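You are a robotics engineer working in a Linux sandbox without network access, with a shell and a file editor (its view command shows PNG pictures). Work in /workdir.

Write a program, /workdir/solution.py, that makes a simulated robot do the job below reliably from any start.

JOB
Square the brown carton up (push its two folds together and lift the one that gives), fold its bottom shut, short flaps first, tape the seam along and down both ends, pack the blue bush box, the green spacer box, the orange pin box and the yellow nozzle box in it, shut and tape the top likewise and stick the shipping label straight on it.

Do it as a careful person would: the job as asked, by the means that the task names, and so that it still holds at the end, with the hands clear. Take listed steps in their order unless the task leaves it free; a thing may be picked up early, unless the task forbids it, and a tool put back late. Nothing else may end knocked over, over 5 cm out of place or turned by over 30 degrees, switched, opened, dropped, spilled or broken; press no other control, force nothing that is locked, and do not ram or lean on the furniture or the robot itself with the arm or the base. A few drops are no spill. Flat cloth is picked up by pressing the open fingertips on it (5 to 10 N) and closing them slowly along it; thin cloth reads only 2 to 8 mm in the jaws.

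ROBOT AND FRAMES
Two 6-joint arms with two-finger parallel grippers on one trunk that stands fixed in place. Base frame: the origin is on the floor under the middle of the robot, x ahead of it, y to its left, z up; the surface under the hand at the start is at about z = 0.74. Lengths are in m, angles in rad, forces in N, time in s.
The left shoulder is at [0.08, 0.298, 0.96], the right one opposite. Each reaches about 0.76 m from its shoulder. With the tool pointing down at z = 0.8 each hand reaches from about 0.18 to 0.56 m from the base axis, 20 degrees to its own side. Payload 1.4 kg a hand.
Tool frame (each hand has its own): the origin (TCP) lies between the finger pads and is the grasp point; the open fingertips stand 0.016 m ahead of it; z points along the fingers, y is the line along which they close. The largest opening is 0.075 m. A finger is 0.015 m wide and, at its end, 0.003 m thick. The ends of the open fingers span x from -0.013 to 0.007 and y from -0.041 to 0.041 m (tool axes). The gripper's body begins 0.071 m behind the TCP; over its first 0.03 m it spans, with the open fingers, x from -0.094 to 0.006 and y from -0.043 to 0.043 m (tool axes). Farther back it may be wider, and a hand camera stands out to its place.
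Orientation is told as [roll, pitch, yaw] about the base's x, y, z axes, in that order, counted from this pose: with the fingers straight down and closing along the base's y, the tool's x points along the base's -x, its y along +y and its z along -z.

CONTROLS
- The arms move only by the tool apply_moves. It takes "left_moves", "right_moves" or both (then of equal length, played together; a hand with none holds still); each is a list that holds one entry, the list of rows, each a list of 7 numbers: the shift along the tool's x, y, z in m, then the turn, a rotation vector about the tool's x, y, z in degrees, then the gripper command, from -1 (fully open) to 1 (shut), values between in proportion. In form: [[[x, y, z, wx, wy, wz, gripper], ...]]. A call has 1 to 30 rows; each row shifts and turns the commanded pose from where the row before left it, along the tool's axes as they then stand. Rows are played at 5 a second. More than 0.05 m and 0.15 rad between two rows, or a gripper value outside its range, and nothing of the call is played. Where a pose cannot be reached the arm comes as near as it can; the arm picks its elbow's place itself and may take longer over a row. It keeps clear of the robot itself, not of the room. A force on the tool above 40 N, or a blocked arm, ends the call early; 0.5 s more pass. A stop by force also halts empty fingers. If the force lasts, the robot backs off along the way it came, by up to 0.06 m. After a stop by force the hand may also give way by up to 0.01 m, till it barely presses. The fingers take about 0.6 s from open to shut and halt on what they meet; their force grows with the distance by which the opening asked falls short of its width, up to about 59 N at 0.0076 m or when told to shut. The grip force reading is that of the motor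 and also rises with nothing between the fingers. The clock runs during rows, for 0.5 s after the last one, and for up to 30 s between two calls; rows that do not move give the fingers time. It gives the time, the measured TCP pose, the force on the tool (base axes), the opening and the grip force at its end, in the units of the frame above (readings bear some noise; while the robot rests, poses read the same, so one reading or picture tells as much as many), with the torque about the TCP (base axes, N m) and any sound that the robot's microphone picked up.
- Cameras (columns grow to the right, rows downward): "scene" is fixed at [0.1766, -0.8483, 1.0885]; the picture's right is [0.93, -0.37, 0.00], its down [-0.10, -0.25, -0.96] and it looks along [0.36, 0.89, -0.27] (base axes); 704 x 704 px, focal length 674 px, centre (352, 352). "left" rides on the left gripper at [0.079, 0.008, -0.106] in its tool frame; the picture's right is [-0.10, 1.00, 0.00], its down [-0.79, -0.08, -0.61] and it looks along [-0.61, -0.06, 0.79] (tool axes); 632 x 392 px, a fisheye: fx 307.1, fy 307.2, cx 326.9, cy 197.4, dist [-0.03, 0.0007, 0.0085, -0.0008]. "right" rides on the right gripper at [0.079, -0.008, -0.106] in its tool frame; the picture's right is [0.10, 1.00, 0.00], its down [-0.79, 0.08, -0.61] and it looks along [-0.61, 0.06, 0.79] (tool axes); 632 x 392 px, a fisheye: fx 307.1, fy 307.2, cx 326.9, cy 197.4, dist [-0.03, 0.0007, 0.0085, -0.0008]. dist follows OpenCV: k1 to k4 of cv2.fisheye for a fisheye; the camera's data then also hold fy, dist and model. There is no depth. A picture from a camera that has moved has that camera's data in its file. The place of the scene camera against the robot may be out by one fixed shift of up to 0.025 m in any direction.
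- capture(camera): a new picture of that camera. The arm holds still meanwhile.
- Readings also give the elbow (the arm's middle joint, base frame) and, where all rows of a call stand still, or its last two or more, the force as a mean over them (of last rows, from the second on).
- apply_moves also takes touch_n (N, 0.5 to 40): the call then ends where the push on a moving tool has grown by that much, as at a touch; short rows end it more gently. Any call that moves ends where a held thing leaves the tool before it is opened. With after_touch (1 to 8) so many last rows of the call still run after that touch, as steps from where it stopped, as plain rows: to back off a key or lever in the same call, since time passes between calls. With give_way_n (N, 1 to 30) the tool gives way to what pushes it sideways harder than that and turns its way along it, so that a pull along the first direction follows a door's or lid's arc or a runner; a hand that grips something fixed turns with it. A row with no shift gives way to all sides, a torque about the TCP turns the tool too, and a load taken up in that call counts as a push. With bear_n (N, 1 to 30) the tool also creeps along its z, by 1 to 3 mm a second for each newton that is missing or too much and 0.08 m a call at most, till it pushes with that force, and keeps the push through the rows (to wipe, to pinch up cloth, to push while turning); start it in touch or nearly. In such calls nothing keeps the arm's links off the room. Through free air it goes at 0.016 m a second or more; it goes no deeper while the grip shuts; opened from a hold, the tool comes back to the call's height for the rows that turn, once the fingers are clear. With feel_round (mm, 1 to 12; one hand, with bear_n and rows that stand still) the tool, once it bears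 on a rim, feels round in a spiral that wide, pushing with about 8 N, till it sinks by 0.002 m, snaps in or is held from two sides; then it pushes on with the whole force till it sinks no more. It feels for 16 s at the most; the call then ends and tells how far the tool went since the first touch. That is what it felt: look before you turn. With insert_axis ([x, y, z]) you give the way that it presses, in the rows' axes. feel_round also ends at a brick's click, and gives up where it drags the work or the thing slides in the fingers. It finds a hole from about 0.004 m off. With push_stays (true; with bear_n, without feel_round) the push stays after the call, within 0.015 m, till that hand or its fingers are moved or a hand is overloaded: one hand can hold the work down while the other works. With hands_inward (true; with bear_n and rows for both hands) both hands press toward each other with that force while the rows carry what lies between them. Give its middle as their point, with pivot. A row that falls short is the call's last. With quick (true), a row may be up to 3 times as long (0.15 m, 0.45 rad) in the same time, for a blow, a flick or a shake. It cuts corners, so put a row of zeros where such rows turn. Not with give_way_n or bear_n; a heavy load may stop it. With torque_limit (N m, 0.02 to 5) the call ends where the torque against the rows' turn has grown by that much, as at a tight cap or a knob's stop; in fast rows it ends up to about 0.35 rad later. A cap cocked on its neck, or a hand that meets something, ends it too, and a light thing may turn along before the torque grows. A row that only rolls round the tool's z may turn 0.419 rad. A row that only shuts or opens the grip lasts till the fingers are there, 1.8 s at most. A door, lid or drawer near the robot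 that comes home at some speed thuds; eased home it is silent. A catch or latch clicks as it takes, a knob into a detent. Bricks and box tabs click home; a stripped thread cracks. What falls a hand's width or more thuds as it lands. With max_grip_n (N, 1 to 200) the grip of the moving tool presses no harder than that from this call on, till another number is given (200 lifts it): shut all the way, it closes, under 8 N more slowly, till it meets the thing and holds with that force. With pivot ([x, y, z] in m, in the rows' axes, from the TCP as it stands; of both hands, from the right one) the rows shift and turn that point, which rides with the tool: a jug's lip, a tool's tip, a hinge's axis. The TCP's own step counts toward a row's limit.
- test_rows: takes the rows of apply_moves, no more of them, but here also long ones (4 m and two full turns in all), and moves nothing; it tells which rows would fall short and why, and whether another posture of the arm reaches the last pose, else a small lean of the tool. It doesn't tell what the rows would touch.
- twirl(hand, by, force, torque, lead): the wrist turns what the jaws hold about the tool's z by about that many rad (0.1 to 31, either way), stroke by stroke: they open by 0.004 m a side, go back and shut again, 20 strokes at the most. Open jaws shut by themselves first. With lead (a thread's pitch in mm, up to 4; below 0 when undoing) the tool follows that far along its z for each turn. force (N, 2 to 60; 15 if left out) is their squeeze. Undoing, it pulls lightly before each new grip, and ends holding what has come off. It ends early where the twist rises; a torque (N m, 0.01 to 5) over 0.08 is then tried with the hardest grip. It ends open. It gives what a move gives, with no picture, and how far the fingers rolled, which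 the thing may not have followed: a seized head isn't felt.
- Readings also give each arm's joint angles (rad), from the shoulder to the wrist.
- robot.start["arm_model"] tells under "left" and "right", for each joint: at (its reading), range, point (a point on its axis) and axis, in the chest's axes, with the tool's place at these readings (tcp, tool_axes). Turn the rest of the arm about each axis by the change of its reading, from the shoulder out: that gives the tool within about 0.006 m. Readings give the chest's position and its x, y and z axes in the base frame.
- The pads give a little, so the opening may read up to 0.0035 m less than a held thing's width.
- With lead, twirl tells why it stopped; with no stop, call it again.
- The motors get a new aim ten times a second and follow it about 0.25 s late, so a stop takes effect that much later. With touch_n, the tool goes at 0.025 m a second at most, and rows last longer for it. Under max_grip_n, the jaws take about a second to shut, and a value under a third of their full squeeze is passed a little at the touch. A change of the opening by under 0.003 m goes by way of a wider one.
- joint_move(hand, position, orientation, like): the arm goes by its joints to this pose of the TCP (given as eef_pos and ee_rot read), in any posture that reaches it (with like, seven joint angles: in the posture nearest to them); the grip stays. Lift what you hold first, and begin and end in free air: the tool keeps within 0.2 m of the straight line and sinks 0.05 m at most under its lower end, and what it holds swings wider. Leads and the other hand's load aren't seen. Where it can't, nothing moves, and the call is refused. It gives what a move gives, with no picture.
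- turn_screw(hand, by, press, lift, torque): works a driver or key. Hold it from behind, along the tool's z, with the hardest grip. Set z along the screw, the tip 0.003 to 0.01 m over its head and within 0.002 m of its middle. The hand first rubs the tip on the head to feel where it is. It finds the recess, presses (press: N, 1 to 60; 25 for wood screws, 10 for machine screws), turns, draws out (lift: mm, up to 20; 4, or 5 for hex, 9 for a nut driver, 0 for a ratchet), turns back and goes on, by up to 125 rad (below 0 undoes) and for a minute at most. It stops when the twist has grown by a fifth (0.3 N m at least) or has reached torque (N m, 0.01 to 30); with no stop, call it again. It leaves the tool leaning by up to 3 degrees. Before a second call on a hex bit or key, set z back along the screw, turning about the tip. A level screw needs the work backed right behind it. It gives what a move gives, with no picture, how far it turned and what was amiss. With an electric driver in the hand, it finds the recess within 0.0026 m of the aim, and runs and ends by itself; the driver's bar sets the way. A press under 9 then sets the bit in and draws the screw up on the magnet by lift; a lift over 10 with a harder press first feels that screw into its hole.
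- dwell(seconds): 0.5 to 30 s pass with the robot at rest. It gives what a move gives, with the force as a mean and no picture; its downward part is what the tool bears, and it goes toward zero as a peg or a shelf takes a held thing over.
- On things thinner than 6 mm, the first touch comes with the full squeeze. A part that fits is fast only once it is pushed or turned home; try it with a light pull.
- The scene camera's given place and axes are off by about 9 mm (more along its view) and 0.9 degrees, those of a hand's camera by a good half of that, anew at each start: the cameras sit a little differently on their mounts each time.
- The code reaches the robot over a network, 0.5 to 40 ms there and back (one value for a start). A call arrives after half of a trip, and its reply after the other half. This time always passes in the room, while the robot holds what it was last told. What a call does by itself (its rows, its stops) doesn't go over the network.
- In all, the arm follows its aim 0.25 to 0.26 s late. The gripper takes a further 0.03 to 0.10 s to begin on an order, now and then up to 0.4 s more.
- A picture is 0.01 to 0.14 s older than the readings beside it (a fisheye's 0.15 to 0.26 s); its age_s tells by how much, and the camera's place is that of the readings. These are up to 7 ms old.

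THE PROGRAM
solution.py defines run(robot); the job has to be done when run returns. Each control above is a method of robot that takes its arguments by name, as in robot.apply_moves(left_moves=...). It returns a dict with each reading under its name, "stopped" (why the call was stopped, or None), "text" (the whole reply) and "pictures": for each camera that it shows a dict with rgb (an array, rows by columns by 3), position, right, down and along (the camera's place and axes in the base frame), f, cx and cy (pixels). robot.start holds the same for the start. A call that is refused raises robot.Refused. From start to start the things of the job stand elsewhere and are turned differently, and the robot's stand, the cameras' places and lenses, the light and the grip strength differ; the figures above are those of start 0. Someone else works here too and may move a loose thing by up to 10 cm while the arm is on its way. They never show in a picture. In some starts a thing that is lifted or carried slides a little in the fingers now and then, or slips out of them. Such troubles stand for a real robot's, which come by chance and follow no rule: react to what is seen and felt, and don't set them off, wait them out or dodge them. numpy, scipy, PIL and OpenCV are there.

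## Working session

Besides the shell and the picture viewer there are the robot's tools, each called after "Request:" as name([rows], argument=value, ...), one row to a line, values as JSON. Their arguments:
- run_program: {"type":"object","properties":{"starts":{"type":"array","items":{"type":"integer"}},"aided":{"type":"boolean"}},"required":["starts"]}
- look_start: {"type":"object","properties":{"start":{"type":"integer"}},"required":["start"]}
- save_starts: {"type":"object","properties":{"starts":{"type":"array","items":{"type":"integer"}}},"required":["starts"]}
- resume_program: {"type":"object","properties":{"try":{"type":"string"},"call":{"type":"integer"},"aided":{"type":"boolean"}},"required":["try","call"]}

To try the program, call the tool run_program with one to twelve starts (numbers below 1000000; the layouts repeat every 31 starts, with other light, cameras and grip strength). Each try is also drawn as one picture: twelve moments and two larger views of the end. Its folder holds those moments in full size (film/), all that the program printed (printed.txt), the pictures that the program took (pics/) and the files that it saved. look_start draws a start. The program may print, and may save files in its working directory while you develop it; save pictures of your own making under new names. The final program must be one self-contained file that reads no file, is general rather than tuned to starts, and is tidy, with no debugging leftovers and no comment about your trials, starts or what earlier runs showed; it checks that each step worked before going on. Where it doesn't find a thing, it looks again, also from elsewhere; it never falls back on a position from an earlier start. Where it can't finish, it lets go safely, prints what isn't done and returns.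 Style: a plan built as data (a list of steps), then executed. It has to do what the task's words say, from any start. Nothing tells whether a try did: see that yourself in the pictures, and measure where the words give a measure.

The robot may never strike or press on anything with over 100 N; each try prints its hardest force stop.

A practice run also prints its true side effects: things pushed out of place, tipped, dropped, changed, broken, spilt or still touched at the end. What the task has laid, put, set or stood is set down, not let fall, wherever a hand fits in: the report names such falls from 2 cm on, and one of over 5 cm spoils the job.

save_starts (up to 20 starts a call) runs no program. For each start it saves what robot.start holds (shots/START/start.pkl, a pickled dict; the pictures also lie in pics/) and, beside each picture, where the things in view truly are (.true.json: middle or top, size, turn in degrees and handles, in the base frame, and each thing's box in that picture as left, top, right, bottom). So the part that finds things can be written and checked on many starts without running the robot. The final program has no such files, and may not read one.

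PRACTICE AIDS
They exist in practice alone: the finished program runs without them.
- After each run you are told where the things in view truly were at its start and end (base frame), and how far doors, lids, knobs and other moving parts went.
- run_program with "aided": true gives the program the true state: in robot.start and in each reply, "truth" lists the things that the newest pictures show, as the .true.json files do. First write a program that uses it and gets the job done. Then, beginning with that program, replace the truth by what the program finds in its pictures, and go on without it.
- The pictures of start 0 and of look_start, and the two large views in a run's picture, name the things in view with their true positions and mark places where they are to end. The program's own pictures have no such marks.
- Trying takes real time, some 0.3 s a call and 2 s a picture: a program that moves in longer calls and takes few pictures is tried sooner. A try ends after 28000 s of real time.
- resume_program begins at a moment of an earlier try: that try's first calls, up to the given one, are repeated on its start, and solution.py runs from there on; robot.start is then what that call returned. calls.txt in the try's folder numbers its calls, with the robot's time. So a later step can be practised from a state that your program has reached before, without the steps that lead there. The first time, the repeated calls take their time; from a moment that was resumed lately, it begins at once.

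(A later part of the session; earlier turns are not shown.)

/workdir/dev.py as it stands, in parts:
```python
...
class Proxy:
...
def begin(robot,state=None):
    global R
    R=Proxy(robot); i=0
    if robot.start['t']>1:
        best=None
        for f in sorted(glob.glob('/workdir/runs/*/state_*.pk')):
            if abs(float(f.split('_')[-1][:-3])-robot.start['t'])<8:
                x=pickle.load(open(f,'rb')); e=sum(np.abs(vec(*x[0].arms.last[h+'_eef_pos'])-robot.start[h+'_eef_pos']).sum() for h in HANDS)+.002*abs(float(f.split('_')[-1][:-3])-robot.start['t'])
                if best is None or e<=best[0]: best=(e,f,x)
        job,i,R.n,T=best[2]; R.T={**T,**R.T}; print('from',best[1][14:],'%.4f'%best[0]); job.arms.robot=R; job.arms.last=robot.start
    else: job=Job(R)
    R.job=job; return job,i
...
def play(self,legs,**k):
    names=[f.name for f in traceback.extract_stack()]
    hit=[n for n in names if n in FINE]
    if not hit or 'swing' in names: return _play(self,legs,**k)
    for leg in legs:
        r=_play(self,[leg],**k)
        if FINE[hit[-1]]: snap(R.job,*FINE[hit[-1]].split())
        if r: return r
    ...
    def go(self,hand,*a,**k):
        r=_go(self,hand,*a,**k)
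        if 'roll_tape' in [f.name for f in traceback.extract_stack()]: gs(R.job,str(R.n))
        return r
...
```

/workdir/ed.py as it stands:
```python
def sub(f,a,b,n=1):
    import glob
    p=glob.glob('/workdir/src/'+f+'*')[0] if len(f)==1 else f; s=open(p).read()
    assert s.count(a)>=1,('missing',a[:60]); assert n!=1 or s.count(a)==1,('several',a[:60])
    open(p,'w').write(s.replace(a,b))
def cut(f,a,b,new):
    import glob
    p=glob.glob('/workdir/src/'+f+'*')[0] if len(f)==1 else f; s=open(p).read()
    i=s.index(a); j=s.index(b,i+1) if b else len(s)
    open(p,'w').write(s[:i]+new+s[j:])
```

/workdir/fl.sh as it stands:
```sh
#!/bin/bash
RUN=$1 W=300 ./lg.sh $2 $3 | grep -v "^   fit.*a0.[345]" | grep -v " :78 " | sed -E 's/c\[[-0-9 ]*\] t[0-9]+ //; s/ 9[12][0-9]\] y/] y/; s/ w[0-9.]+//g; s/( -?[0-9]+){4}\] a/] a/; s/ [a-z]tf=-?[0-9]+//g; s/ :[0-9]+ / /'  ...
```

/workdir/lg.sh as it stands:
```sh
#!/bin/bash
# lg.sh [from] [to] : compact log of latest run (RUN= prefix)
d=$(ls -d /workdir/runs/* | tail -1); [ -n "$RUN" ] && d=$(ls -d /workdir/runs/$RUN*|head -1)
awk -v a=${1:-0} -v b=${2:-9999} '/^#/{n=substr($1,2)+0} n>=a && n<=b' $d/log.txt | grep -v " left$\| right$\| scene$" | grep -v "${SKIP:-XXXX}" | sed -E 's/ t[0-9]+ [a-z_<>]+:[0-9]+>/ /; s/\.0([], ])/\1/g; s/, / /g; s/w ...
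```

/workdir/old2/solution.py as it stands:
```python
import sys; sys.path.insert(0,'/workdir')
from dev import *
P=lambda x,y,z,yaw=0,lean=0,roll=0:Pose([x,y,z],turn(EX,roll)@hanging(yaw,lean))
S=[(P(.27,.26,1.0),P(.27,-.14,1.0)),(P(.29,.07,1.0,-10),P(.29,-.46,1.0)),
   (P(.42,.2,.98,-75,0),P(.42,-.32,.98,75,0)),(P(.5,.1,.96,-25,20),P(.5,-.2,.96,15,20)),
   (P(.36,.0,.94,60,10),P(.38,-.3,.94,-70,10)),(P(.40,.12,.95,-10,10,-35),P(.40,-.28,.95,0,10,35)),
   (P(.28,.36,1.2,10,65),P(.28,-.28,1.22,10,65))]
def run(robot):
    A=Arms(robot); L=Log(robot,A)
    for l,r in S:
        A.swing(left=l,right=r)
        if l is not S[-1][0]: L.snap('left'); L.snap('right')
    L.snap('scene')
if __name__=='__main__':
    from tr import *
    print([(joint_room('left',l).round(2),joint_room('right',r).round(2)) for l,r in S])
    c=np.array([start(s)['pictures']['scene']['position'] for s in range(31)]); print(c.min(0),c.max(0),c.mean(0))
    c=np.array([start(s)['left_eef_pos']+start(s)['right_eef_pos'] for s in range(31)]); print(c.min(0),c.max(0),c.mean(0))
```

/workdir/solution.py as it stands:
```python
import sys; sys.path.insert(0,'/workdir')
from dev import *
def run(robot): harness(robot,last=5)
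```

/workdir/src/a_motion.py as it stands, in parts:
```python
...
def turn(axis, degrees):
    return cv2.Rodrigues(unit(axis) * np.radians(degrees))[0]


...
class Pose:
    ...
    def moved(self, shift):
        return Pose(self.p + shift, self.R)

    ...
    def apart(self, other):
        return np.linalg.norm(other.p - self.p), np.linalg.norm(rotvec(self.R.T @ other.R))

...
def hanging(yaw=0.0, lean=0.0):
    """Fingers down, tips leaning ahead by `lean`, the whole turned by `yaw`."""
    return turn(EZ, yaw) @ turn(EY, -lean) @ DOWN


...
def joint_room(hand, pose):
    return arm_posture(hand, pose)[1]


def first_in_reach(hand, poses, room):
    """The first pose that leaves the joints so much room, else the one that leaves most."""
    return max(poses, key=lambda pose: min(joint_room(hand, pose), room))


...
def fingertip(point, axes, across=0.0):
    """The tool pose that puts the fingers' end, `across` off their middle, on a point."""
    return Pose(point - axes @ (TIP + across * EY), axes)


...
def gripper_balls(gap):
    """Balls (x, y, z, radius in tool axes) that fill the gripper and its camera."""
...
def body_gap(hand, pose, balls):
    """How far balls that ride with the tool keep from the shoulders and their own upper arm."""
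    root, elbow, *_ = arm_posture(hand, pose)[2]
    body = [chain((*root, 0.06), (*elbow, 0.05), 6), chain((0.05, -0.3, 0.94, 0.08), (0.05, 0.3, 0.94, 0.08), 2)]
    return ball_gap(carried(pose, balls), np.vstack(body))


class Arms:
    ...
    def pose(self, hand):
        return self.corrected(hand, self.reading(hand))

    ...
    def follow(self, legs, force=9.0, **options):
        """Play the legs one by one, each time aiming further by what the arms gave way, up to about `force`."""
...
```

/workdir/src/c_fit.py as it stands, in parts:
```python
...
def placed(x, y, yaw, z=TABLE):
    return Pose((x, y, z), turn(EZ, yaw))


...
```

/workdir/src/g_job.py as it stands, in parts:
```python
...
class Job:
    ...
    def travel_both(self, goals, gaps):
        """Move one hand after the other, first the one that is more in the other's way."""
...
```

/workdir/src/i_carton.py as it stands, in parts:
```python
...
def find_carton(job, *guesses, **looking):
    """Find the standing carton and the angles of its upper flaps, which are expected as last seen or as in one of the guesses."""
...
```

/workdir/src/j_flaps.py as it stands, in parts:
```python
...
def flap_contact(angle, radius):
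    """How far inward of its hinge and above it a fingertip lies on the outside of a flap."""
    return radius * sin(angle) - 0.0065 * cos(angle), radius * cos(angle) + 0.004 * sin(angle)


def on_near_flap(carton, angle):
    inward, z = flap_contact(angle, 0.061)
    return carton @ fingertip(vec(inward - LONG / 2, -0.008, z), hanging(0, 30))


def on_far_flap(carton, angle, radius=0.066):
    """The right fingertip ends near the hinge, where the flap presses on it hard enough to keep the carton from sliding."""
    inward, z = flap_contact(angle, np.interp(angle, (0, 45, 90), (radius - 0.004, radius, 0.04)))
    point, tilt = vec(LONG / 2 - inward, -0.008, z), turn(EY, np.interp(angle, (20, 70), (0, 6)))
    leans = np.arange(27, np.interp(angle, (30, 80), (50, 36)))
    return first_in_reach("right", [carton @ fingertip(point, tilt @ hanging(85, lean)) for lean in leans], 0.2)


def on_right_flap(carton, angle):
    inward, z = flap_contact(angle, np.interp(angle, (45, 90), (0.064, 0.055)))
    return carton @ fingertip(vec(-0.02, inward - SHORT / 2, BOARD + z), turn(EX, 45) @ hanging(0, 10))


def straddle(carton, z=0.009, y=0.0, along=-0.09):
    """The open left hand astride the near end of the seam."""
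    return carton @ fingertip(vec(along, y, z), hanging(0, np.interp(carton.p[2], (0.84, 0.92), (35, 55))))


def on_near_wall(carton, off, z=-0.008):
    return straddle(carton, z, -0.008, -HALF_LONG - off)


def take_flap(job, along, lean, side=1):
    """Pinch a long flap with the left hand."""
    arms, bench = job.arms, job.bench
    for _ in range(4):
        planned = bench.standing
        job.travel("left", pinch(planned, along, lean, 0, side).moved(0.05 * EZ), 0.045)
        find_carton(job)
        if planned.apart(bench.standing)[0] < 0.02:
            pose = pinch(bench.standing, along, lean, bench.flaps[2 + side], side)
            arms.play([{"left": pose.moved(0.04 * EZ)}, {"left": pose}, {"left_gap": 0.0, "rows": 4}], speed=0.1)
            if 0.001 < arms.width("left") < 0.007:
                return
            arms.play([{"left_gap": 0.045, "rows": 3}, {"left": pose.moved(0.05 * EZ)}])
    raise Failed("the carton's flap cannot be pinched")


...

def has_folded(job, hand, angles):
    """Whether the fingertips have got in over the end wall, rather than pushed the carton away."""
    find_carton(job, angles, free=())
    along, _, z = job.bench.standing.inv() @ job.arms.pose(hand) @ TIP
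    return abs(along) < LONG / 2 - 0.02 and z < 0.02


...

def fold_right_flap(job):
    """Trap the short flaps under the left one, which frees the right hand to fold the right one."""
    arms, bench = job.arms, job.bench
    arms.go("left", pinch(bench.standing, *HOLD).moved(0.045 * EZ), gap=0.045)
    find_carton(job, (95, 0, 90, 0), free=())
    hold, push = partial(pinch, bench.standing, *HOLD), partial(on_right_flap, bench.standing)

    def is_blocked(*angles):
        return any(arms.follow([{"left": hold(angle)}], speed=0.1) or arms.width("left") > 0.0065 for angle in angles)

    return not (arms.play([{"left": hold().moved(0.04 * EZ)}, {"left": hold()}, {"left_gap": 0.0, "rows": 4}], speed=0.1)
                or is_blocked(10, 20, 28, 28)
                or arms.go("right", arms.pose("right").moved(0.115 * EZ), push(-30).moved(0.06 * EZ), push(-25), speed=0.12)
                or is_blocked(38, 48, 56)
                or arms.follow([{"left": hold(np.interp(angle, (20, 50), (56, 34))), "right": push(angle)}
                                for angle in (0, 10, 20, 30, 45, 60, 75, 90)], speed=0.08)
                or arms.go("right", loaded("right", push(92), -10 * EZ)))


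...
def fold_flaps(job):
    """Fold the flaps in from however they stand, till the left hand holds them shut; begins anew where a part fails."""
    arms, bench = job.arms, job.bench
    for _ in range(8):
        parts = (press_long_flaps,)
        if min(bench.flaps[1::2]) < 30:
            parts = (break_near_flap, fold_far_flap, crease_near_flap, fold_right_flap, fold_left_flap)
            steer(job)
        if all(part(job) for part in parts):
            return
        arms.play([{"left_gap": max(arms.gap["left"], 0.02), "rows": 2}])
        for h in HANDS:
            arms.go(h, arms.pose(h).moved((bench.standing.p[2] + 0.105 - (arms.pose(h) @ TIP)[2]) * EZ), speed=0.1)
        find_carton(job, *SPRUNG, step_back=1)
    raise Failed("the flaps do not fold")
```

```bash
cd /workdir && for r in 083_start46 083_start55; do grep -n "^== [56] " runs/$r/log.txt; head -3 runs/$r/printed.txt | cut -c1-200; done; W=140 ./fl.sh 083_start46 103 135 | sed -E 's/\|([lr]) \[([-0-9 ]*)\]/\1\2/g' | head -36; echo;  W=140 ./fl.sh 083_start55 146 170 | sed -E 's/\|([lr]) \[([-0-9 ]*)\]/\1\2/g' | head -22
```

```text
145:== 5 fold the bottom shut
523:== 6 tape the bottom
0#21 1#42 2#71 3#91 4#112   NOTE #151 t271 is_blocked:114><genexpr>:114 stopped in row 2 (left hand): the held thing left the tool; the commanded pose is now the measured one
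  NOTE #164 t286 <genexpr>:165>fold_short_flaps:89 left hand out of reach, approached as far as the arm can: row 1 (row 1: the arm would meet the other arm; short by 0.013 m and 0.0 right hand out of 
  NOTE #165 t288 run:3>fold_flaps:167 left hand out of reach, approached as far as the arm can: row 3 (row 3: the arm would meet the other arm; short by 0.014 m and 0.0 right hand out of reach, approa
186:== 5 fold the bottom shut
0#27 1#68 2#106 3#125 4#146   NOTE #267 t430 run:3>fold_flaps:167 left hand out of reach, approached as far as the arm can: row 1 (row 1: the arm can't take that pose from this posture; short by 0
FAILED 5 #285 the carton does not stand as it should
   fit card [419 -97] [-24 6 -0 0 -0 1] a0.88 n497
#107 l409 -11 997 F[-2 2 0] in[401 -99] y-26 rw=84
#108 l409 -33 1048 F[-3 4 -2] in[396 -116] y-28 rw=83
   fit card [414 -110] [-26 7 1 -3 -1 2] a0.84 n539
#112 t218 in[396 -116] y-28 rw=83
== 5 fold the bottom shut
   fit card [405 -131] [-35 -1 -2 1 -4 10] a0.72 n381
#118 l253 -60 1154 F[0 3 -3] r529 -197 1132 F[3 0 4] in[396 -116] y-28 rw=83
   fit card [417 -113] [-27 7 -0 1 48 -1] a0.74 n445
#127 l297 -95 992 F[2 -1 3] r500 -170 978 F[0 0 3] in[392 -114] y-29 lbf=-3 rw=83
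#128 l307 -95 983 F[-2 5 -1] r484 -168 972 F[4 1 1] in[391 -114] y-29 rw=83
#129 l317 -102 974 F[-2 3 -1] r474 -163 968 F[3 0 2] in[391 -114] y-29 rw=83
#130 l324 -106 969 F[-3 3 -1] r469 -160 958 F[-5 -1 -2] in[391 -114] y-29 rw=83
#131 l331 -109 958 F[-3 5 -1] r462 -156 948 F[5 1 1] in[391 -114] y-29 rw=83
#132 l335 -110 943 F[-2 4 -1] r459 -154 936 F[3 -1 0] in[391 -114] y-29 rw=83
#133 l335 -111 932 F[0 1 2] r458 -154 924 F[2 0 1] in[391 -114] y-29 rw=83

#146 t272 in[457 -72] y-27 rw=85
== 5 fold the bottom shut
   fit card [460 -78] [-28 5 1 -0 3 -0] a0.77 n403
#152 l307 -32 988 F[0 0 1] r594 -148 1001 F[-6 -1 -2] rw=85
#153 l326 -44 993 F[2 -3 2] r577 -137 1010 F[-6 -1 -2] lbf=4 rbf=3 rw=85
#154 l338 -48 991 F[-5 4 -3] r569 -131 1012 F[9 0 3] lbf=11 rbf=11 rw=86
#155 l345 -48 989 F[0 -1 3] r561 -126 1011 F[-1 -3 -1] lbf=13 rbf=17 rw=86
#156 l356 -48 983 F[-6 3 2] r551 -124 1006 F[11 -1 3] lbf=16 rbf=34 rw=88
#157 l386 -72 984 F[-3 2 -2] r516 -114 989 F[5 2 2] lbf=2 rbf=26 rw=88
#158 l384 -67 974 F[-2 3 -2] r520 -114 984 F[0 1 0] lbf=2 rbf=26 rw=88
#159 l386 -68 961 F[-1 1 1] r521 -112 974 F[6 2 2] lbf=4 rbf=26 rw=86
#160 l389 -69 950 F[1 -1 3] r517 -109 960 F[-4 -1 -1] lbf=4 rbf=26 rw=86
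#161 l393 -72 938 F[-2 -1 4] r516 -107 946 F[0 0 -1] lbf=11 rbf=26 rw=86
   fit card [530 -121] [-22 3 90 0 90 0] a0.75 n366
#165 l393 -75 1064 F[0 -1 0] r527 -106 1078 F[-6 -1 -3] lbf=3 rbf=26 rw=86
```

```bash
cd /workdir && cp -r src old/src_089 && cat > e.py <<'EOF'
from ed import *
cut('j','def on_near_flap','def on_right_flap','''def on_near_flap(carton, angle):
    """The left hand leans so far that its pads touch; its slippery fingers would let the walls collapse sideways."""
    inward, z = flap_contact(angle, 0.061)
    return carton @ fingertip(vec(inward - LONG / 2, -0.008, z), hanging(0, np.interp(angle, (15, 55), (left_lean(carton), 30))))


def left_lean(carton):
    return np.interp(carton.p[2], (0.84, 0.92), (35, 55))


def from_the_right(carton, point, tilt, most_lean):
    axes = [turn(EY, tilt) @ hanging(85, lean) for lean in np.arange(27, most_lean)]
    return first_in_reach("right", [carton @ fingertip(point, choice) for choice in axes], 0.2)


def on_far_flap(carton, angle):
    """The right fingertip ends near the hinge, where the flap presses on it hard enough to keep the carton from sliding."""
    inward, z = flap_contact(angle, np.interp(angle, (0, 45, 90), (0.062, 0.066, 0.04)))
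    return from_the_right(carton, vec(LONG / 2 - inward, -0.008, z), np.interp(angle, (20, 70), (0, 6)), np.interp(angle, (30, 80), (50, 36)))


def on_far_wall(carton, off, z=-0.016):
    return from_the_right(carton, vec(HALF_LONG + off, 0.004, z), 3, 50)


''')
sub('j','hanging(0, np.interp(carton.p[2], (0.84, 0.92), (35, 55))))','hanging(0, left_lean(carton)))')
cut('j','def has_folded','def fold_right_flap','''def has_folded(job, hands, angles):
    """Whether the fingertips have got in over the end walls, rather than pushed the carton away."""
    find_carton(job, angles, free=())
    tips = [job.bench.standing.inv() @ job.arms.pose(h) @ TIP for h in hands]
    return all(abs(along) < LONG / 2 - 0.02 and z < 0.02 for along, _, z in tips)


def fold_far_flap(job):
    """Fold it with the right hand while the left one backs the near wall."""
    arms, bench = job.arms, job.bench
    planned, before_wall = bench.standing, partial(on_near_wall, off=0.03, z=0.055)
    job.travel_both({"left": before_wall(planned), "right": on_far_flap(planned, -25).moved(0.05 * EZ)}, 0.0)
    find_carton(job)
    carton = bench.standing
    legs = [{"left": on_near_wall(carton, 0.025 if angle < -10 else 0.003), "right": on_far_flap(carton, angle)}
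            for angle in (-25, *FOLDING)]
    return not (planned.apart(carton)[0] > 0.02 or arms.follow(legs, speed=0.08)
                or arms.go("left", on_near_wall(carton, 0.025), before_wall(carton), speed=0.12)
                ) and has_folded(job, ["right"], (bench.flaps[0], 0, 95, 0))


def fold_near_flap(job):
    """Fold it while the right hand backs the far wall; that hand then presses the far flap down again."""
    arms, carton = job.arms, job.bench.standing
    round_the_edge = [on_far_flap(carton, 25), on_far_wall(carton, 0.025, 0.03), on_far_wall(carton, 0.025)]
    legs = [{"left": on_near_flap(carton, angle), "right": on_far_wall(carton, 0.007)} for angle in FOLDING]
    return not (arms.go("right", on_far_flap(carton, 60), *round_the_edge, speed=0.1) or arms.follow(legs, speed=0.08)
                or arms.go("right", *round_the_edge[::-1], speed=0.1)
                or arms.follow([{"right": on_far_flap(carton, angle)} for angle in FOLDING[7:]], speed=0.08)
                ) and has_folded(job, HANDS, (90, 0, 90, 0))


def crease_near_flap(job):
    """Bend it right in, so that it stays down, while the right hand holds the carton by the far one."""
    arms, carton = job.arms, job.bench.standing
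    down = [{"left": carton @ fingertip(vec(along, 0.005, z), hanging(0, lean))} for along, z, lean in CREASING]
    return not (arms.follow(down + [{**down[-1], "rows": 30}], 5.0, speed=0.08)
                or arms.play(down[::-1] + [{"left": on_near_flap(carton, 96).moved(carton.R @ vec(-0.015, 0.02, 0.11))}], speed=0.1))


''')
sub('j','(break_near_flap, fold_far_flap, crease_near_flap,','(fold_far_flap, fold_near_flap, crease_near_flap,')
sub('dev.py',"    R=Proxy(robot); i=0\n","    R=Proxy(robot); i=0; open('src.txt','w').write(_text)\n")
EOF
python3 e.py && python3 -c "
from dev import *
for x,y in ((.41,-.12),(.47,-.07)):
  for z in (.84,.924):
    C=placed(x,y,-28,z)
    print(x,z,[round(joint_room('right',p),2) for p in (on_far_wall(C,.025),on_far_wall(C,.025,.03),on_far_flap(C,25))],[ (round(joint_room('left',p),2), round(body_gap('left',p,gripper_balls(0.)),3)) for p in (on_near_wall(C,.03,.055),on_near_wall(C,.025),on_near_flap(C,-8))])
"
```

```text
0.41 0.84 [np.float64(0.76), np.float64(0.61), np.float64(0.7)] [(np.float64(1.05), np.float64(0.194)), (np.float64(1.03), np.float64(0.2)), (np.float64(1.03), np.float64(0.202))]
0.41 0.924 [np.float64(0.46), np.float64(0.25), np.float64(0.36)] [(np.float64(0.94), np.float64(0.191)), (np.float64(0.84), np.float64(0.197)), (np.float64(0.97), np.float64(0.204))]
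0.47 0.84 [np.float64(0.24), np.float64(0.2), np.float64(0.44)] [(np.float64(1.07), np.float64(0.174)), (np.float64(0.95), np.float64(0.189)), (np.float64(1.1), np.float64(0.186))]
0.47 0.924 [np.float64(0.22), np.float64(0.25), np.float64(0.23)] [(np.float64(0.91), np.float64(0.167)), (np.float64(0.74), np.float64(0.173)), (np.float64(0.98), np.float64(0.183))]
```

Request:
resume_program(try="089_start46", call=103, aided=true)

```text
start 46: the program ran to its end; ended at 299 s after 93 calls; force stops 0; side effects: pk carton back bottom is still touched; pk carton front bottom is still touched; picture: runs/090_start46/film.png
truly, at the start (base frame, m): blue bush box middle [0.354, -0.008, 0.759], turned -120.0 degrees; brown carton inside top [0.388, -0.197, 0.828], turned -103.0 degrees; green spacer box middle [0.332, 0.185, 0.757], turned 149.0 degrees; orange pin box middle [0.475, -0.022, 0.755], turned -163.0 degrees; yellow nozzle box middle [0.459, 0.117, 0.758], turned -89.0 degrees; shipping label middle [0.633, 0.049, 0.815], turned -123.0 degrees; brown carton left bottom flap middle [0.351, -0.153, 0.749], turned to 0.0 degrees (shut 90.0, open 0.0); brown carton front bottom flap middle [0.34, -0.186, 0.742], turned to 0.0 degrees (shut 90.0, open 0.0); brown carton left wall middle [0.439, -0.173, 0.749], turned to 2.0 degrees (shut 90.0, open 0.0); brown carton back bottom flap middle [0.302, -0.352, 0.752], turned to 0.0 degrees (shut 90.0, open 0.0); brown carton left top flap middle [0.527, -0.193, 0.749], turned to 0.0 degrees (shut 90.0, open 0.0); brown carton front top flap middle [0.523, -0.228, 0.742], turned to 0.0 degrees (shut 90.0, open 0.0); brown carton back wall middle [0.393, -0.373, 0.752], turned to 178.0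 degrees (shut 90.0, open 0.0); brown carton right bottom flap middle [0.298, -0.387, 0.745], turned to -0.0 degrees (shut 90.0, open 0.0); brown carton right wall middle [0.385, -0.407, 0.745], turned to 2.0 degrees (shut 90.0, open 0.0); brown carton back top flap middle [0.485, -0.394, 0.752], turned to 0.0 degrees (shut 90.0, open 0.0)
truly, at the end (base frame, m): brown carton middle [0.359, -0.206, 0.876], turned -28.0 degrees; blue bush box middle [0.321, 0.331, 0.759], turned -152.0 degrees; brown carton inside top [0.399, -0.129, 0.921], turned -28.0 degrees; green spacer box middle [0.332, 0.185, 0.757], turned 149.0 degrees; orange pin box middle [0.341, 0.099, 0.755], turned -91.0 degrees; yellow nozzle box middle [0.459, 0.117, 0.758], turned -89.0 degrees; shipping label middle [0.633, 0.049, 0.815], turned -123.0 degrees; brown carton left bottom flap middle [0.331, -0.095, 0.917], turned to 97.7 degrees (shut 90.0, open 0.0); brown carton left wall middle [0.294, -0.074, 0.876], turned to 87.7 degrees (shut 90.0, open 0.0); brown carton back bottom flap middle [0.425, -0.093, 0.927], turned to 89.9 degrees (shut 90.0, open 0.0); brown carton front bottom flap middle [0.379, -0.168, 0.927], turned to 90.3 degrees (shut 90.0, open 0.0); brown carton back wall middle [0.445, -0.055, 0.876], turned to 92.3 degrees (shut 90.0, open 0.0); brown carton left top flap middle [0.294, -0.074, 0.786], turned to 0.0 degrees (shut 90.0, open 0.0); brown carton right bottom flap middle [0.473, -0.166, 0.923], turned to 90.0 degrees (shut 90.0, open 0.0); brown carton back top flap middle [0.446, -0.054, 0.783], turned to -0.7 degrees (shut 90.0, open 0.0); brown carton front top flap middle [0.361, -0.202, 0.783], turned to 4.8 degrees (shut 90.0, open 0.0)
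truly, parts that move: brown carton left bottom flap turns from 90 (shut) to 0 (open) degrees: 0 at the start, 0 to 163.4 on the way, 97.7 at the end; brown carton front bottom flap turns from 90 (shut) to 0 (open) degrees: 0 at the start, -2.9 to 90.3 on the way, 90.3 at the end; brown carton left wall turns from 90 (shut) to 0 (open) degrees: 2 at the start, 2 to 135 on the way, 87.7 at the end; brown carton back bottom flap turns from 90 (shut) to 0 (open) degrees: 0 at the start, -12.8 to 90.3 on the way, 89.9 at the end; brown carton left top flap turns from 90 (shut) to 0 (open) degrees: 0 at the start, 0 to 0 on the way, 0 at the end; brown carton front top flap turns from 90 (shut) to 0 (open) degrees: 0 at the start, -0.6 to 6.3 on the way, 4.8 at the end; brown carton back wall turns from 90 (shut) to 0 (open) degrees: 178 at the start, 45 to 178 on the way, 92.3 at the end; brown carton right bottom flap turns from 90 (shut) to 0 (open) degrees: -0 at the start, -0 to 106.7 on the way, 90 at the end
from 089_start46/state_05_103_201.1.pk 0.0006
5#196
```

```bash
cd /workdir && W=140 ./fl.sh 090_start46 103 200 | sed -E 's/\|([lr]) \[([-0-9 ]*)\]/\1\2/g' | head -62
```

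```text
   fit card [406 -129] [-35 1 -2 1 -3 7] a0.83 n401
#109 l259 -48 923 F[0 -1 2] r512 -236 979 F[-2 -1 -3] in[395 -122] y-33 rw=84
#110 l277 -59 921 F[-2 2 0] r498 -226 987 F[-5 0 -2] in[395 -122] y-33 rw=84
#111 l277 -59 923 F[-1 3 -1] r490 -220 988 F[5 0 2] in[392 -119] y-32 rbf=5 rw=83
#112 l277 -58 923 F[-1 1 1] r480 -213 988 F[7 0 2] in[391 -118] y-32 rbf=11 rw=82
#113 l276 -58 922 F[-1 2 0] r473 -206 987 F[5 -3 2] in[389 -117] y-32 rbf=16 rw=81
#114 l276 -58 922 F[-3 4 1] r469 -203 984 F[1 -4 0] in[389 -116] y-32 rbf=20 rw=80
#115 l276 -58 922 F[-5 3 1] r459 -197 979 F[9 -5 3] in[388 -117] y-32 bbf=-4 rbf=34 rw=81
#116 l276 -58 922 F[-4 3 3] r455 -195 977 F[9 -5 4] in[388 -117] y-32 bbf=-5 rbf=39 rw=81
#117 l276 -58 922 F[-4 4 3] r453 -195 975 F[6 -4 3] in[389 -118] y-32 bbf=-5 rbf=42 rw=81
#118 l276 -58 922 F[-5 5 1] r448 -191 968 F[5 -4 10] in[389 -118] y-32 bbf=-8 rbf=52 rw=82
#119 l277 -57 922 F[-3 4 0] r445 -187 958 F[2 -4 15] in[390 -117] y-32 bbf=-13 rbf=63 rw=82
#120 l277 -59 922 F[-2 4 -1] r440 -190 938 F[-1 -1 2] in[397 -123] y-33 rbf=88 rw=88
#121 l278 -63 925 F[-1 2 1] r444 -194 934 F[-2 1 4] in[399 -125] y-32 rbf=93 rw=88
#122 l278 -62 925 F[0 0 0] r446 -194 924 F[-4 0 4] in[399 -126] y-32 rbf=102 rw=88
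#123 l255 -44 983 F[0 0 -2] in[399 -126] y-32 rbf=102 rw=88
   fit card [413 -123] [-31 2 -4 -1 95 0] a0.80 n333
#127 r526 -209 912 F[-2 0 1] rbf=55 rw=87
#128 l271 -60 992 F[-1 4 -1] r513 -200 905 F[4 0 1] rbf=55 rw=86
#129 l281 -64 990 F[-2 4 -1] r511 -200 908 F[2 0 -1] lbf=5 rbf=55 rw=86
#130 l291 -73 990 F[-3 0 1] r517 -203 910 F[8 -1 2] lbf=10 rbf=55 rw=86
#131 l302 -80 988 F[-5 5 1] r516 -202 909 F[2 -2 0] lbf=24 rbf=55 rw=86
#132 l312 -86 983 F[-5 5 1] r516 -202 909 F[8 -3 3] lbf=36 rbf=55 rw=86
#133 l318 -90 981 F[-5 5 2] r515 -201 909 F[-1 -3 -1] lbf=42 rbf=55 rw=86
#134 l320 -90 979 F[-5 4 2] r515 -201 909 F[9 -4 4] lbf=45 rbf=55 rw=86
#135 l322 -92 977 F[-3 -1 3] r514 -201 909 F[6 -4 3] lbf=49 rbf=55 rw=86
#136 l326 -95 972 F[-5 4 4] r514 -200 909 F[2 -2 0] lbf=57 rbf=55 rw=86
#137 l331 -98 965 F[-6 2 9] r514 -200 909 F[7 -3 2] fbf=-3 lbf=66 rbf=55 rw=86
#138 l340 -103 955 F[-4 2 7] r514 -201 909 F[4 -4 0] lbf=81 rbf=55 rw=88
#139 l347 -110 942 F[0 -2 3] r508 -196 909 F[9 -2 5] lbf=95 rbf=55 rw=88
#140 l345 -109 931 F[-2 2 2] r506 -197 909 F[4 0 3] lbf=103 rbf=55 rw=88
#141 r478 -194 985 F[-1 0 -3] lbf=103 rbf=55 rw=88
#142 r462 -184 974 F[-6 -2 -2] lbf=103 rbf=55 rw=88
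#143 r457 -182 964 F[3 0 2] lbf=103 rbf=58 rw=88
#144 r457 -180 954 F[0 0 1] lbf=103 rbf=70 rw=88
#145 r458 -180 943 F[0 0 3] lbf=103 rbf=81 rw=88
#146 r459 -182 934 F[-4 1 4] lbf=103 rbf=94 rw=88
#147 r460 -183 924 F[3 2 4] lbf=103 rbf=105 rw=88
   fit card [410 -114] [-29 1 90 -0 90 3] a0.82 n301
#151 l347 -88 921 F[1 -1 3] in[400 -115] y-31 lbf=114 rbf=106 rw=89
#152 l336 -82 902 F[1 0 2] in[400 -115] y-31 lbf=133 rbf=106 rw=89
#153 l326 -76 888 F[-2 3 2] in[400 -115] y-31 lbf=150 rbf=106 rw=89
#154 l318 -70 883 F[-1 4 0] in[400 -115] y-31 lbf=160 rbf=106 rw=89
#155 l316 -69 882 F[0 0 0] in[400 -115] y-31 lbf=163 rbf=106 rw=89
#156 l334 -73 1043 F[-2 4 -3] in[401 -116] y-31 lbf=98 rbf=107 rw=89
#157 l356 4 1042 F[0 0 1] in[401 -116] y-31 lbf=98 rbf=106 rw=89
   fit card [413 -114] [-25 4 95 -1 90 -5] a0.79 n255
#161 l350 1 1000 F[0 0 1] in[399 -122] y-28 lbf=98 rbf=107 rw=88
#162 <genexpr>:146 l344 -10 999 F[-2 3 -1] in[399 -123] y-28 bbf=10 lbf=98 rbf=107 rw=88
#163 <genexpr>:146 l338 -22 996 F[-1 1 1] in[400 -125] y-27 bbf=19 lbf=98 rbf=107 rw=88
#164 <genexpr>:146 l335 -30 992 F[-2 4 1] in[400 -126] y-27 bbf=27 lbf=98 rbf=107 rw=88
#165 <genexpr>:146 l335 -30 992 F[0 1 -1] in[401 -125] y-27 bbf=28 lbf=98 rbf=107 rw=88
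#166 r332 -224 993 F[3 -1 2] in[401 -126] y-27 bbf=28 lbf=98 rbf=88 rw=88
#167 <genexpr>:146 l331 -38 985 F[-1 3 3] in[402 -125] y-27 bbf=38 lbf=98 rbf=88 rw=88
#168 <genexpr>:146 l326 -47 979 F[-1 2 2] in[401 -126] y-27 bbf=48 lbf=98 rbf=89 rw=88
#169 <genexpr>:146 l322 -51 969 F[-1 1 4] in[401 -124] y-26 bbf=57 lbf=98 rbf=89 rw=88
#170 l324 -52 969 F[0 -2 0] r344 -201 995 F[0 -2 1] in[402 -124] y-26 bbf=57 lbf=98 rbf=89 rw=88
#171 l324 -50 970 F[0 0 0] r350 -193 994 F[0 -2 3] in[405 -120] y-25 bbf=57 fbf=5 lbf=98 rbf=89 rw=88
#172 l324 -46 969 F[1 3 1] r355 -183 993 F[-1 -4 3] in[407 -114] y-24 bbf=57 fbf=10 lbf=98 rbf=89 rw=88
#173 l327 -40 975 F[1 4 -1] r362 -171 989 F[1 -6 4] in[409 -110] y-24 bbf=51 fbf=19 lbf=98 rbf=89 rw=88
#174 l332 -33 984 F[-2 5 0] r368 -158 980 F[0 -5 5] in[409 -111] y-24 bbf=40 fbf=34 lbf=98 rbf=89 rw=88
#175 l334 -32 987 F[0 1 2] r373 -148 967 F[2 -5 7] in[408 -114] y-25 bbf=36 fbf=51 lbf=98 rbf=89 rw=88
```

Request:
resume_program(try="089_start57", call=135, aided=true)

```text
start 57: the program ran to its end; ended at 350 s after 93 calls; force stops 0; side effects: pk carton back bottom is still touched; pk carton front bottom is still touched; picture: runs/091_start57/film.png
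truly, at the start (base frame, m): brown carton middle [0.48, -0.205, 0.742], turned -75.0 degrees; blue bush box middle [0.457, 0.002, 0.759], turned 176.0 degrees; brown carton inside top [0.437, -0.217, 0.828], turned -75.0 degrees; green spacer box middle [0.43, 0.169, 0.757], turned -56.0 degrees; orange pin box middle [0.633, -0.02, 0.755], turned 93.0 degrees; yellow nozzle box middle [0.604, 0.108, 0.758], turned 130.0 degrees; shipping label middle [0.746, 0.049, 0.815], turned -97.0 degrees; brown carton left bottom flap middle [0.384, -0.194, 0.749], turned to 0.0 degrees (shut 90.0, open 0.0); brown carton front bottom flap middle [0.389, -0.229, 0.742], turned to 0.0 degrees (shut 90.0, open 0.0); brown carton left wall middle [0.471, -0.171, 0.749], turned to 2.0 degrees (shut 90.0, open 0.0); brown carton back bottom flap middle [0.433, -0.394, 0.752], turned to 0.0 degrees (shut 90.0, open 0.0); brown carton left top flap middle [0.558, -0.148, 0.749], turned to 0.0 degrees (shut 90.0, open 0.0); brown carton front top flap middle [0.57, -0.181, 0.742], turned to 0.0 degrees (shut 90.0, open 0.0); brown carton back wall middle [0.524, -0.369, 0.752], turned to 178.0 degrees (shut 90.0, open 0.0); brown carton right bottom flap middle [0.446, -0.426, 0.745], turned to -0.0 degrees (shut 90.0, open 0.0); brown carton back top flap middle [0.614, -0.345, 0.752], turned to 0.0 degrees (shut 90.0, open 0.0)
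truly, at the end (base frame, m): brown carton middle [0.435, -0.158, 0.876], turned -30.0 degrees; blue bush box middle [0.417, 0.336, 0.759], turned -91.0 degrees; brown carton inside top [0.478, -0.082, 0.921], turned -30.0 degrees; green spacer box middle [0.43, 0.169, 0.757], turned -56.0 degrees; orange pin box middle [0.417, 0.262, 0.755], turned 89.0 degrees; yellow nozzle box middle [0.508, 0.123, 0.758], turned 89.0 degrees; shipping label middle [0.746, 0.049, 0.815], turned -97.0 degrees; brown carton left bottom flap middle [0.412, -0.046, 0.918], turned to 97.0 degrees (shut 90.0, open 0.0); brown carton left wall middle [0.376, -0.023, 0.876], turned to 87.7 degrees (shut 90.0, open 0.0); brown carton front bottom flap middle [0.457, -0.12, 0.927], turned to 90.3 degrees (shut 90.0, open 0.0); brown carton back bottom flap middle [0.506, -0.048, 0.928], turned to 89.0 degrees (shut 90.0, open 0.0); brown carton back wall middle [0.527, -0.01, 0.876], turned to 92.3 degrees (shut 90.0, open 0.0); brown carton left top flap middle [0.376, -0.023, 0.786], turned to 0.1 degrees (shut 90.0, open 0.0); brown carton right bottom flap middle [0.55, -0.122, 0.923], turned to 90.0 degrees (shut 90.0, open 0.0); brown carton front top flap middle [0.437, -0.154, 0.782], turned to 5.8 degrees (shut 90.0, open 0.0); brown carton back top flap middle [0.527, -0.01, 0.783], turned to -0.5 degrees (shut 90.0, open 0.0)
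truly, parts that move: brown carton left bottom flap turns from 90 (shut) to 0 (open) degrees: 0 at the start, 0 to 161.8 on the way, 97 at the end; brown carton front bottom flap turns from 90 (shut) to 0 (open) degrees: 0 at the start, -2.1 to 90.3 on the way, 90.3 at the end; brown carton left wall turns from 90 (shut) to 0 (open) degrees: 2 at the start, 2 to 135 on the way, 87.7 at the end; brown carton back bottom flap turns from 90 (shut) to 0 (open) degrees: 0 at the start, -11.5 to 90.3 on the way, 89 at the end; brown carton left top flap turns from 90 (shut) to 0 (open) degrees: 0 at the start, 0 to 0.1 on the way, 0.1 at the end; brown carton front top flap turns from 90 (shut) to 0 (open) degrees: 0 at the start, -0.9 to 8.9 on the way, 5.8 at the end; brown carton back wall turns from 90 (shut) to 0 (open) degrees: 178 at the start, 45 to 178 on the way, 92.3 at the end; brown carton right bottom flap turns from 90 (shut) to 0 (open) degrees: -0 at the start, -0.1 to 102.1 on the way, 90 at the end
from 089_start57/state_05_135_248.8.pk 0.0009
5#228
```

```bash
cd /workdir && W=140 ./fl.sh 091_start57 135 183 | sed -E 's/\|([lr]) \[([-0-9 ]*)\]/\1\2/g' | head -42
```

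```text
   fit card [477 -83] [-31 12 -2 1 -1 1] a0.94 n368
#141 l334 -8 923 F[-1 1 2] r597 -172 986 F[0 0 0] rw=78
#142 l352 -18 920 F[-2 0 0] r582 -163 994 F[8 1 2] rw=78
#143 l353 -19 920 F[0 0 2] r574 -157 996 F[4 -1 1] rbf=4 rw=78
#144 l352 -18 920 F[1 -3 0] r566 -151 997 F[-2 -2 -2] rbf=9 rw=77
#145 l351 -18 920 F[-3 3 1] r559 -145 996 F[-1 -2 0] rbf=13 rw=77
#146 l352 -17 920 F[-1 -1 2] r555 -139 995 F[9 -3 4] rbf=18 rw=77
#147 l351 -17 919 F[-6 5 2] r544 -136 991 F[0 -5 0] bbf=-4 rbf=29 rw=78
#148 l352 -17 919 F[-8 8 3] r537 -136 984 F[0 -7 0] bbf=-5 rbf=39 rw=81
#149 l352 -18 920 F[-4 3 3] r533 -134 984 F[-1 -6 3] bbf=-5 rbf=42 rw=81
#150 l353 -18 919 F[-5 5 2] r530 -130 976 F[-2 -6 5] bbf=-8 rbf=51 rw=81
#151 l352 -18 920 F[-2 1 0] r528 -126 968 F[4 -4 15] bbf=-12 rbf=61 rw=82
#152 l354 -18 921 F[-4 2 0] r524 -127 950 F[6 1 4] rbf=83 rw=88
#153 l354 -22 924 F[-1 2 0] r527 -131 940 F[-3 -1 3] rbf=92 rw=88
#154 l354 -21 923 F[1 -1 0] r530 -133 932 F[-5 -1 3] rbf=102 rw=88
#155 l330 -6 984 F[0 0 -3] rbf=102 rw=88
   fit card [478 -82] [-32 0 -2 -1 95 1] a0.88 n333
#159 r600 -161 920 F[0 0 0] rw=88
#160 l349 -13 990 F[2 -2 0] r586 -151 919 F[7 1 1] rw=87
#161 l358 -19 990 F[-3 3 -1] r585 -150 920 F[9 1 0] rw=87
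#162 l369 -27 988 F[-4 3 1] r590 -151 919 F[5 0 3] lbf=9 rw=86
#163 l379 -33 987 F[-6 4 2] r590 -151 919 F[7 -1 4] lbf=21 rw=86
#164 l388 -39 984 F[-7 4 2] r590 -151 919 F[4 -1 4] lbf=32 rw=86
#165 l395 -43 980 F[-4 2 2] r589 -152 919 F[10 0 2] lbf=41 rw=87
#166 l397 -44 977 F[-5 3 2] r586 -153 919 F[-5 -4 -2] lbf=46 rw=87
#167 l399 -44 975 F[-6 5 1] r586 -152 919 F[-4 -4 -2] lbf=49 rw=87
#168 l403 -47 970 F[-3 2 1] r586 -152 919 F[8 -1 2] lbf=56 rw=87
#169 l408 -50 962 F[-8 4 4] r587 -151 919 F[5 -2 3] fbf=-2 lbf=67 rw=87
#170 l413 -52 950 F[-4 3 5] r587 -151 919 F[2 -3 -1] lbf=83 rw=88
#171 l420 -58 941 F[-2 0 4] r584 -150 922 F[8 0 2] lbf=94 rw=88
#172 l424 -59 928 F[1 -1 4] r583 -148 920 F[5 0 3] lbf=104 rw=88
#173 r550 -145 995 F[6 1 2] lbf=104 rw=88
#174 r536 -132 980 F[1 0 -1] lbf=104 rw=88
#175 r533 -131 975 F[-4 -1 -1] lbf=104 rw=88
#176 r531 -130 963 F[-7 -2 1] lbf=104 rw=88
#177 r532 -130 952 F[5 2 3] lbf=104 rw=88
#178 r533 -131 944 F[-6 0 1] lbf=104 rw=88
#179 r534 -132 934 F[-8 0 1] lbf=104 rw=88
   fit card [478 -79] [-31 1 90 -1 90 4] a0.89 n343
#183 l426 -44 916 F[-4 3 1] in[475 -77] y-32 lbf=116 rbf=101 rw=88
```

```bash
cd /workdir && cat > e.py <<'EOF'
from ed import *
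sub('j','(left_lean(carton), 30)','(55, 30)')
cut('j','def left_lean','def from_the_right','')
cut('j','def straddle','def take_flap','''def straddle(carton, z=0.009, y=0.0, along=-0.09):
    """The open left hand astride the near end of the seam."""
    return carton @ fingertip(vec(along, y, z), hanging(0, np.interp(carton.p[2], (0.84, 0.92), (35, 55))))


''')
sub('j','def from_the_right','''def on_near_wall(carton, off, z=-0.008):
    """Right of the wall's middle, where a push brings the carton back to square."""
    return carton @ fingertip(vec(-HALF_LONG - off, -0.038, z), hanging(0, 55))


def from_the_right''')
EOF
python3 e.py; grep -n "straddle(" src/*.py | grep -v j_flaps; cp h.py solution.py; cat h.py
```

```text
src/k_tape.py:149:    arms.play([{"left": straddle(carton)}, {"left": straddle(carton).ahead(-0.03)},
src/k_tape.py:150:               {"left": straddle(carton, 0.02, 0.14).ahead(-0.03), "left_gap": 0.0}, {"left": aside}], speed=0.12)
import sys; sys.path.insert(0,'/workdir')
from dev import *
def run(robot): harness(robot)
```

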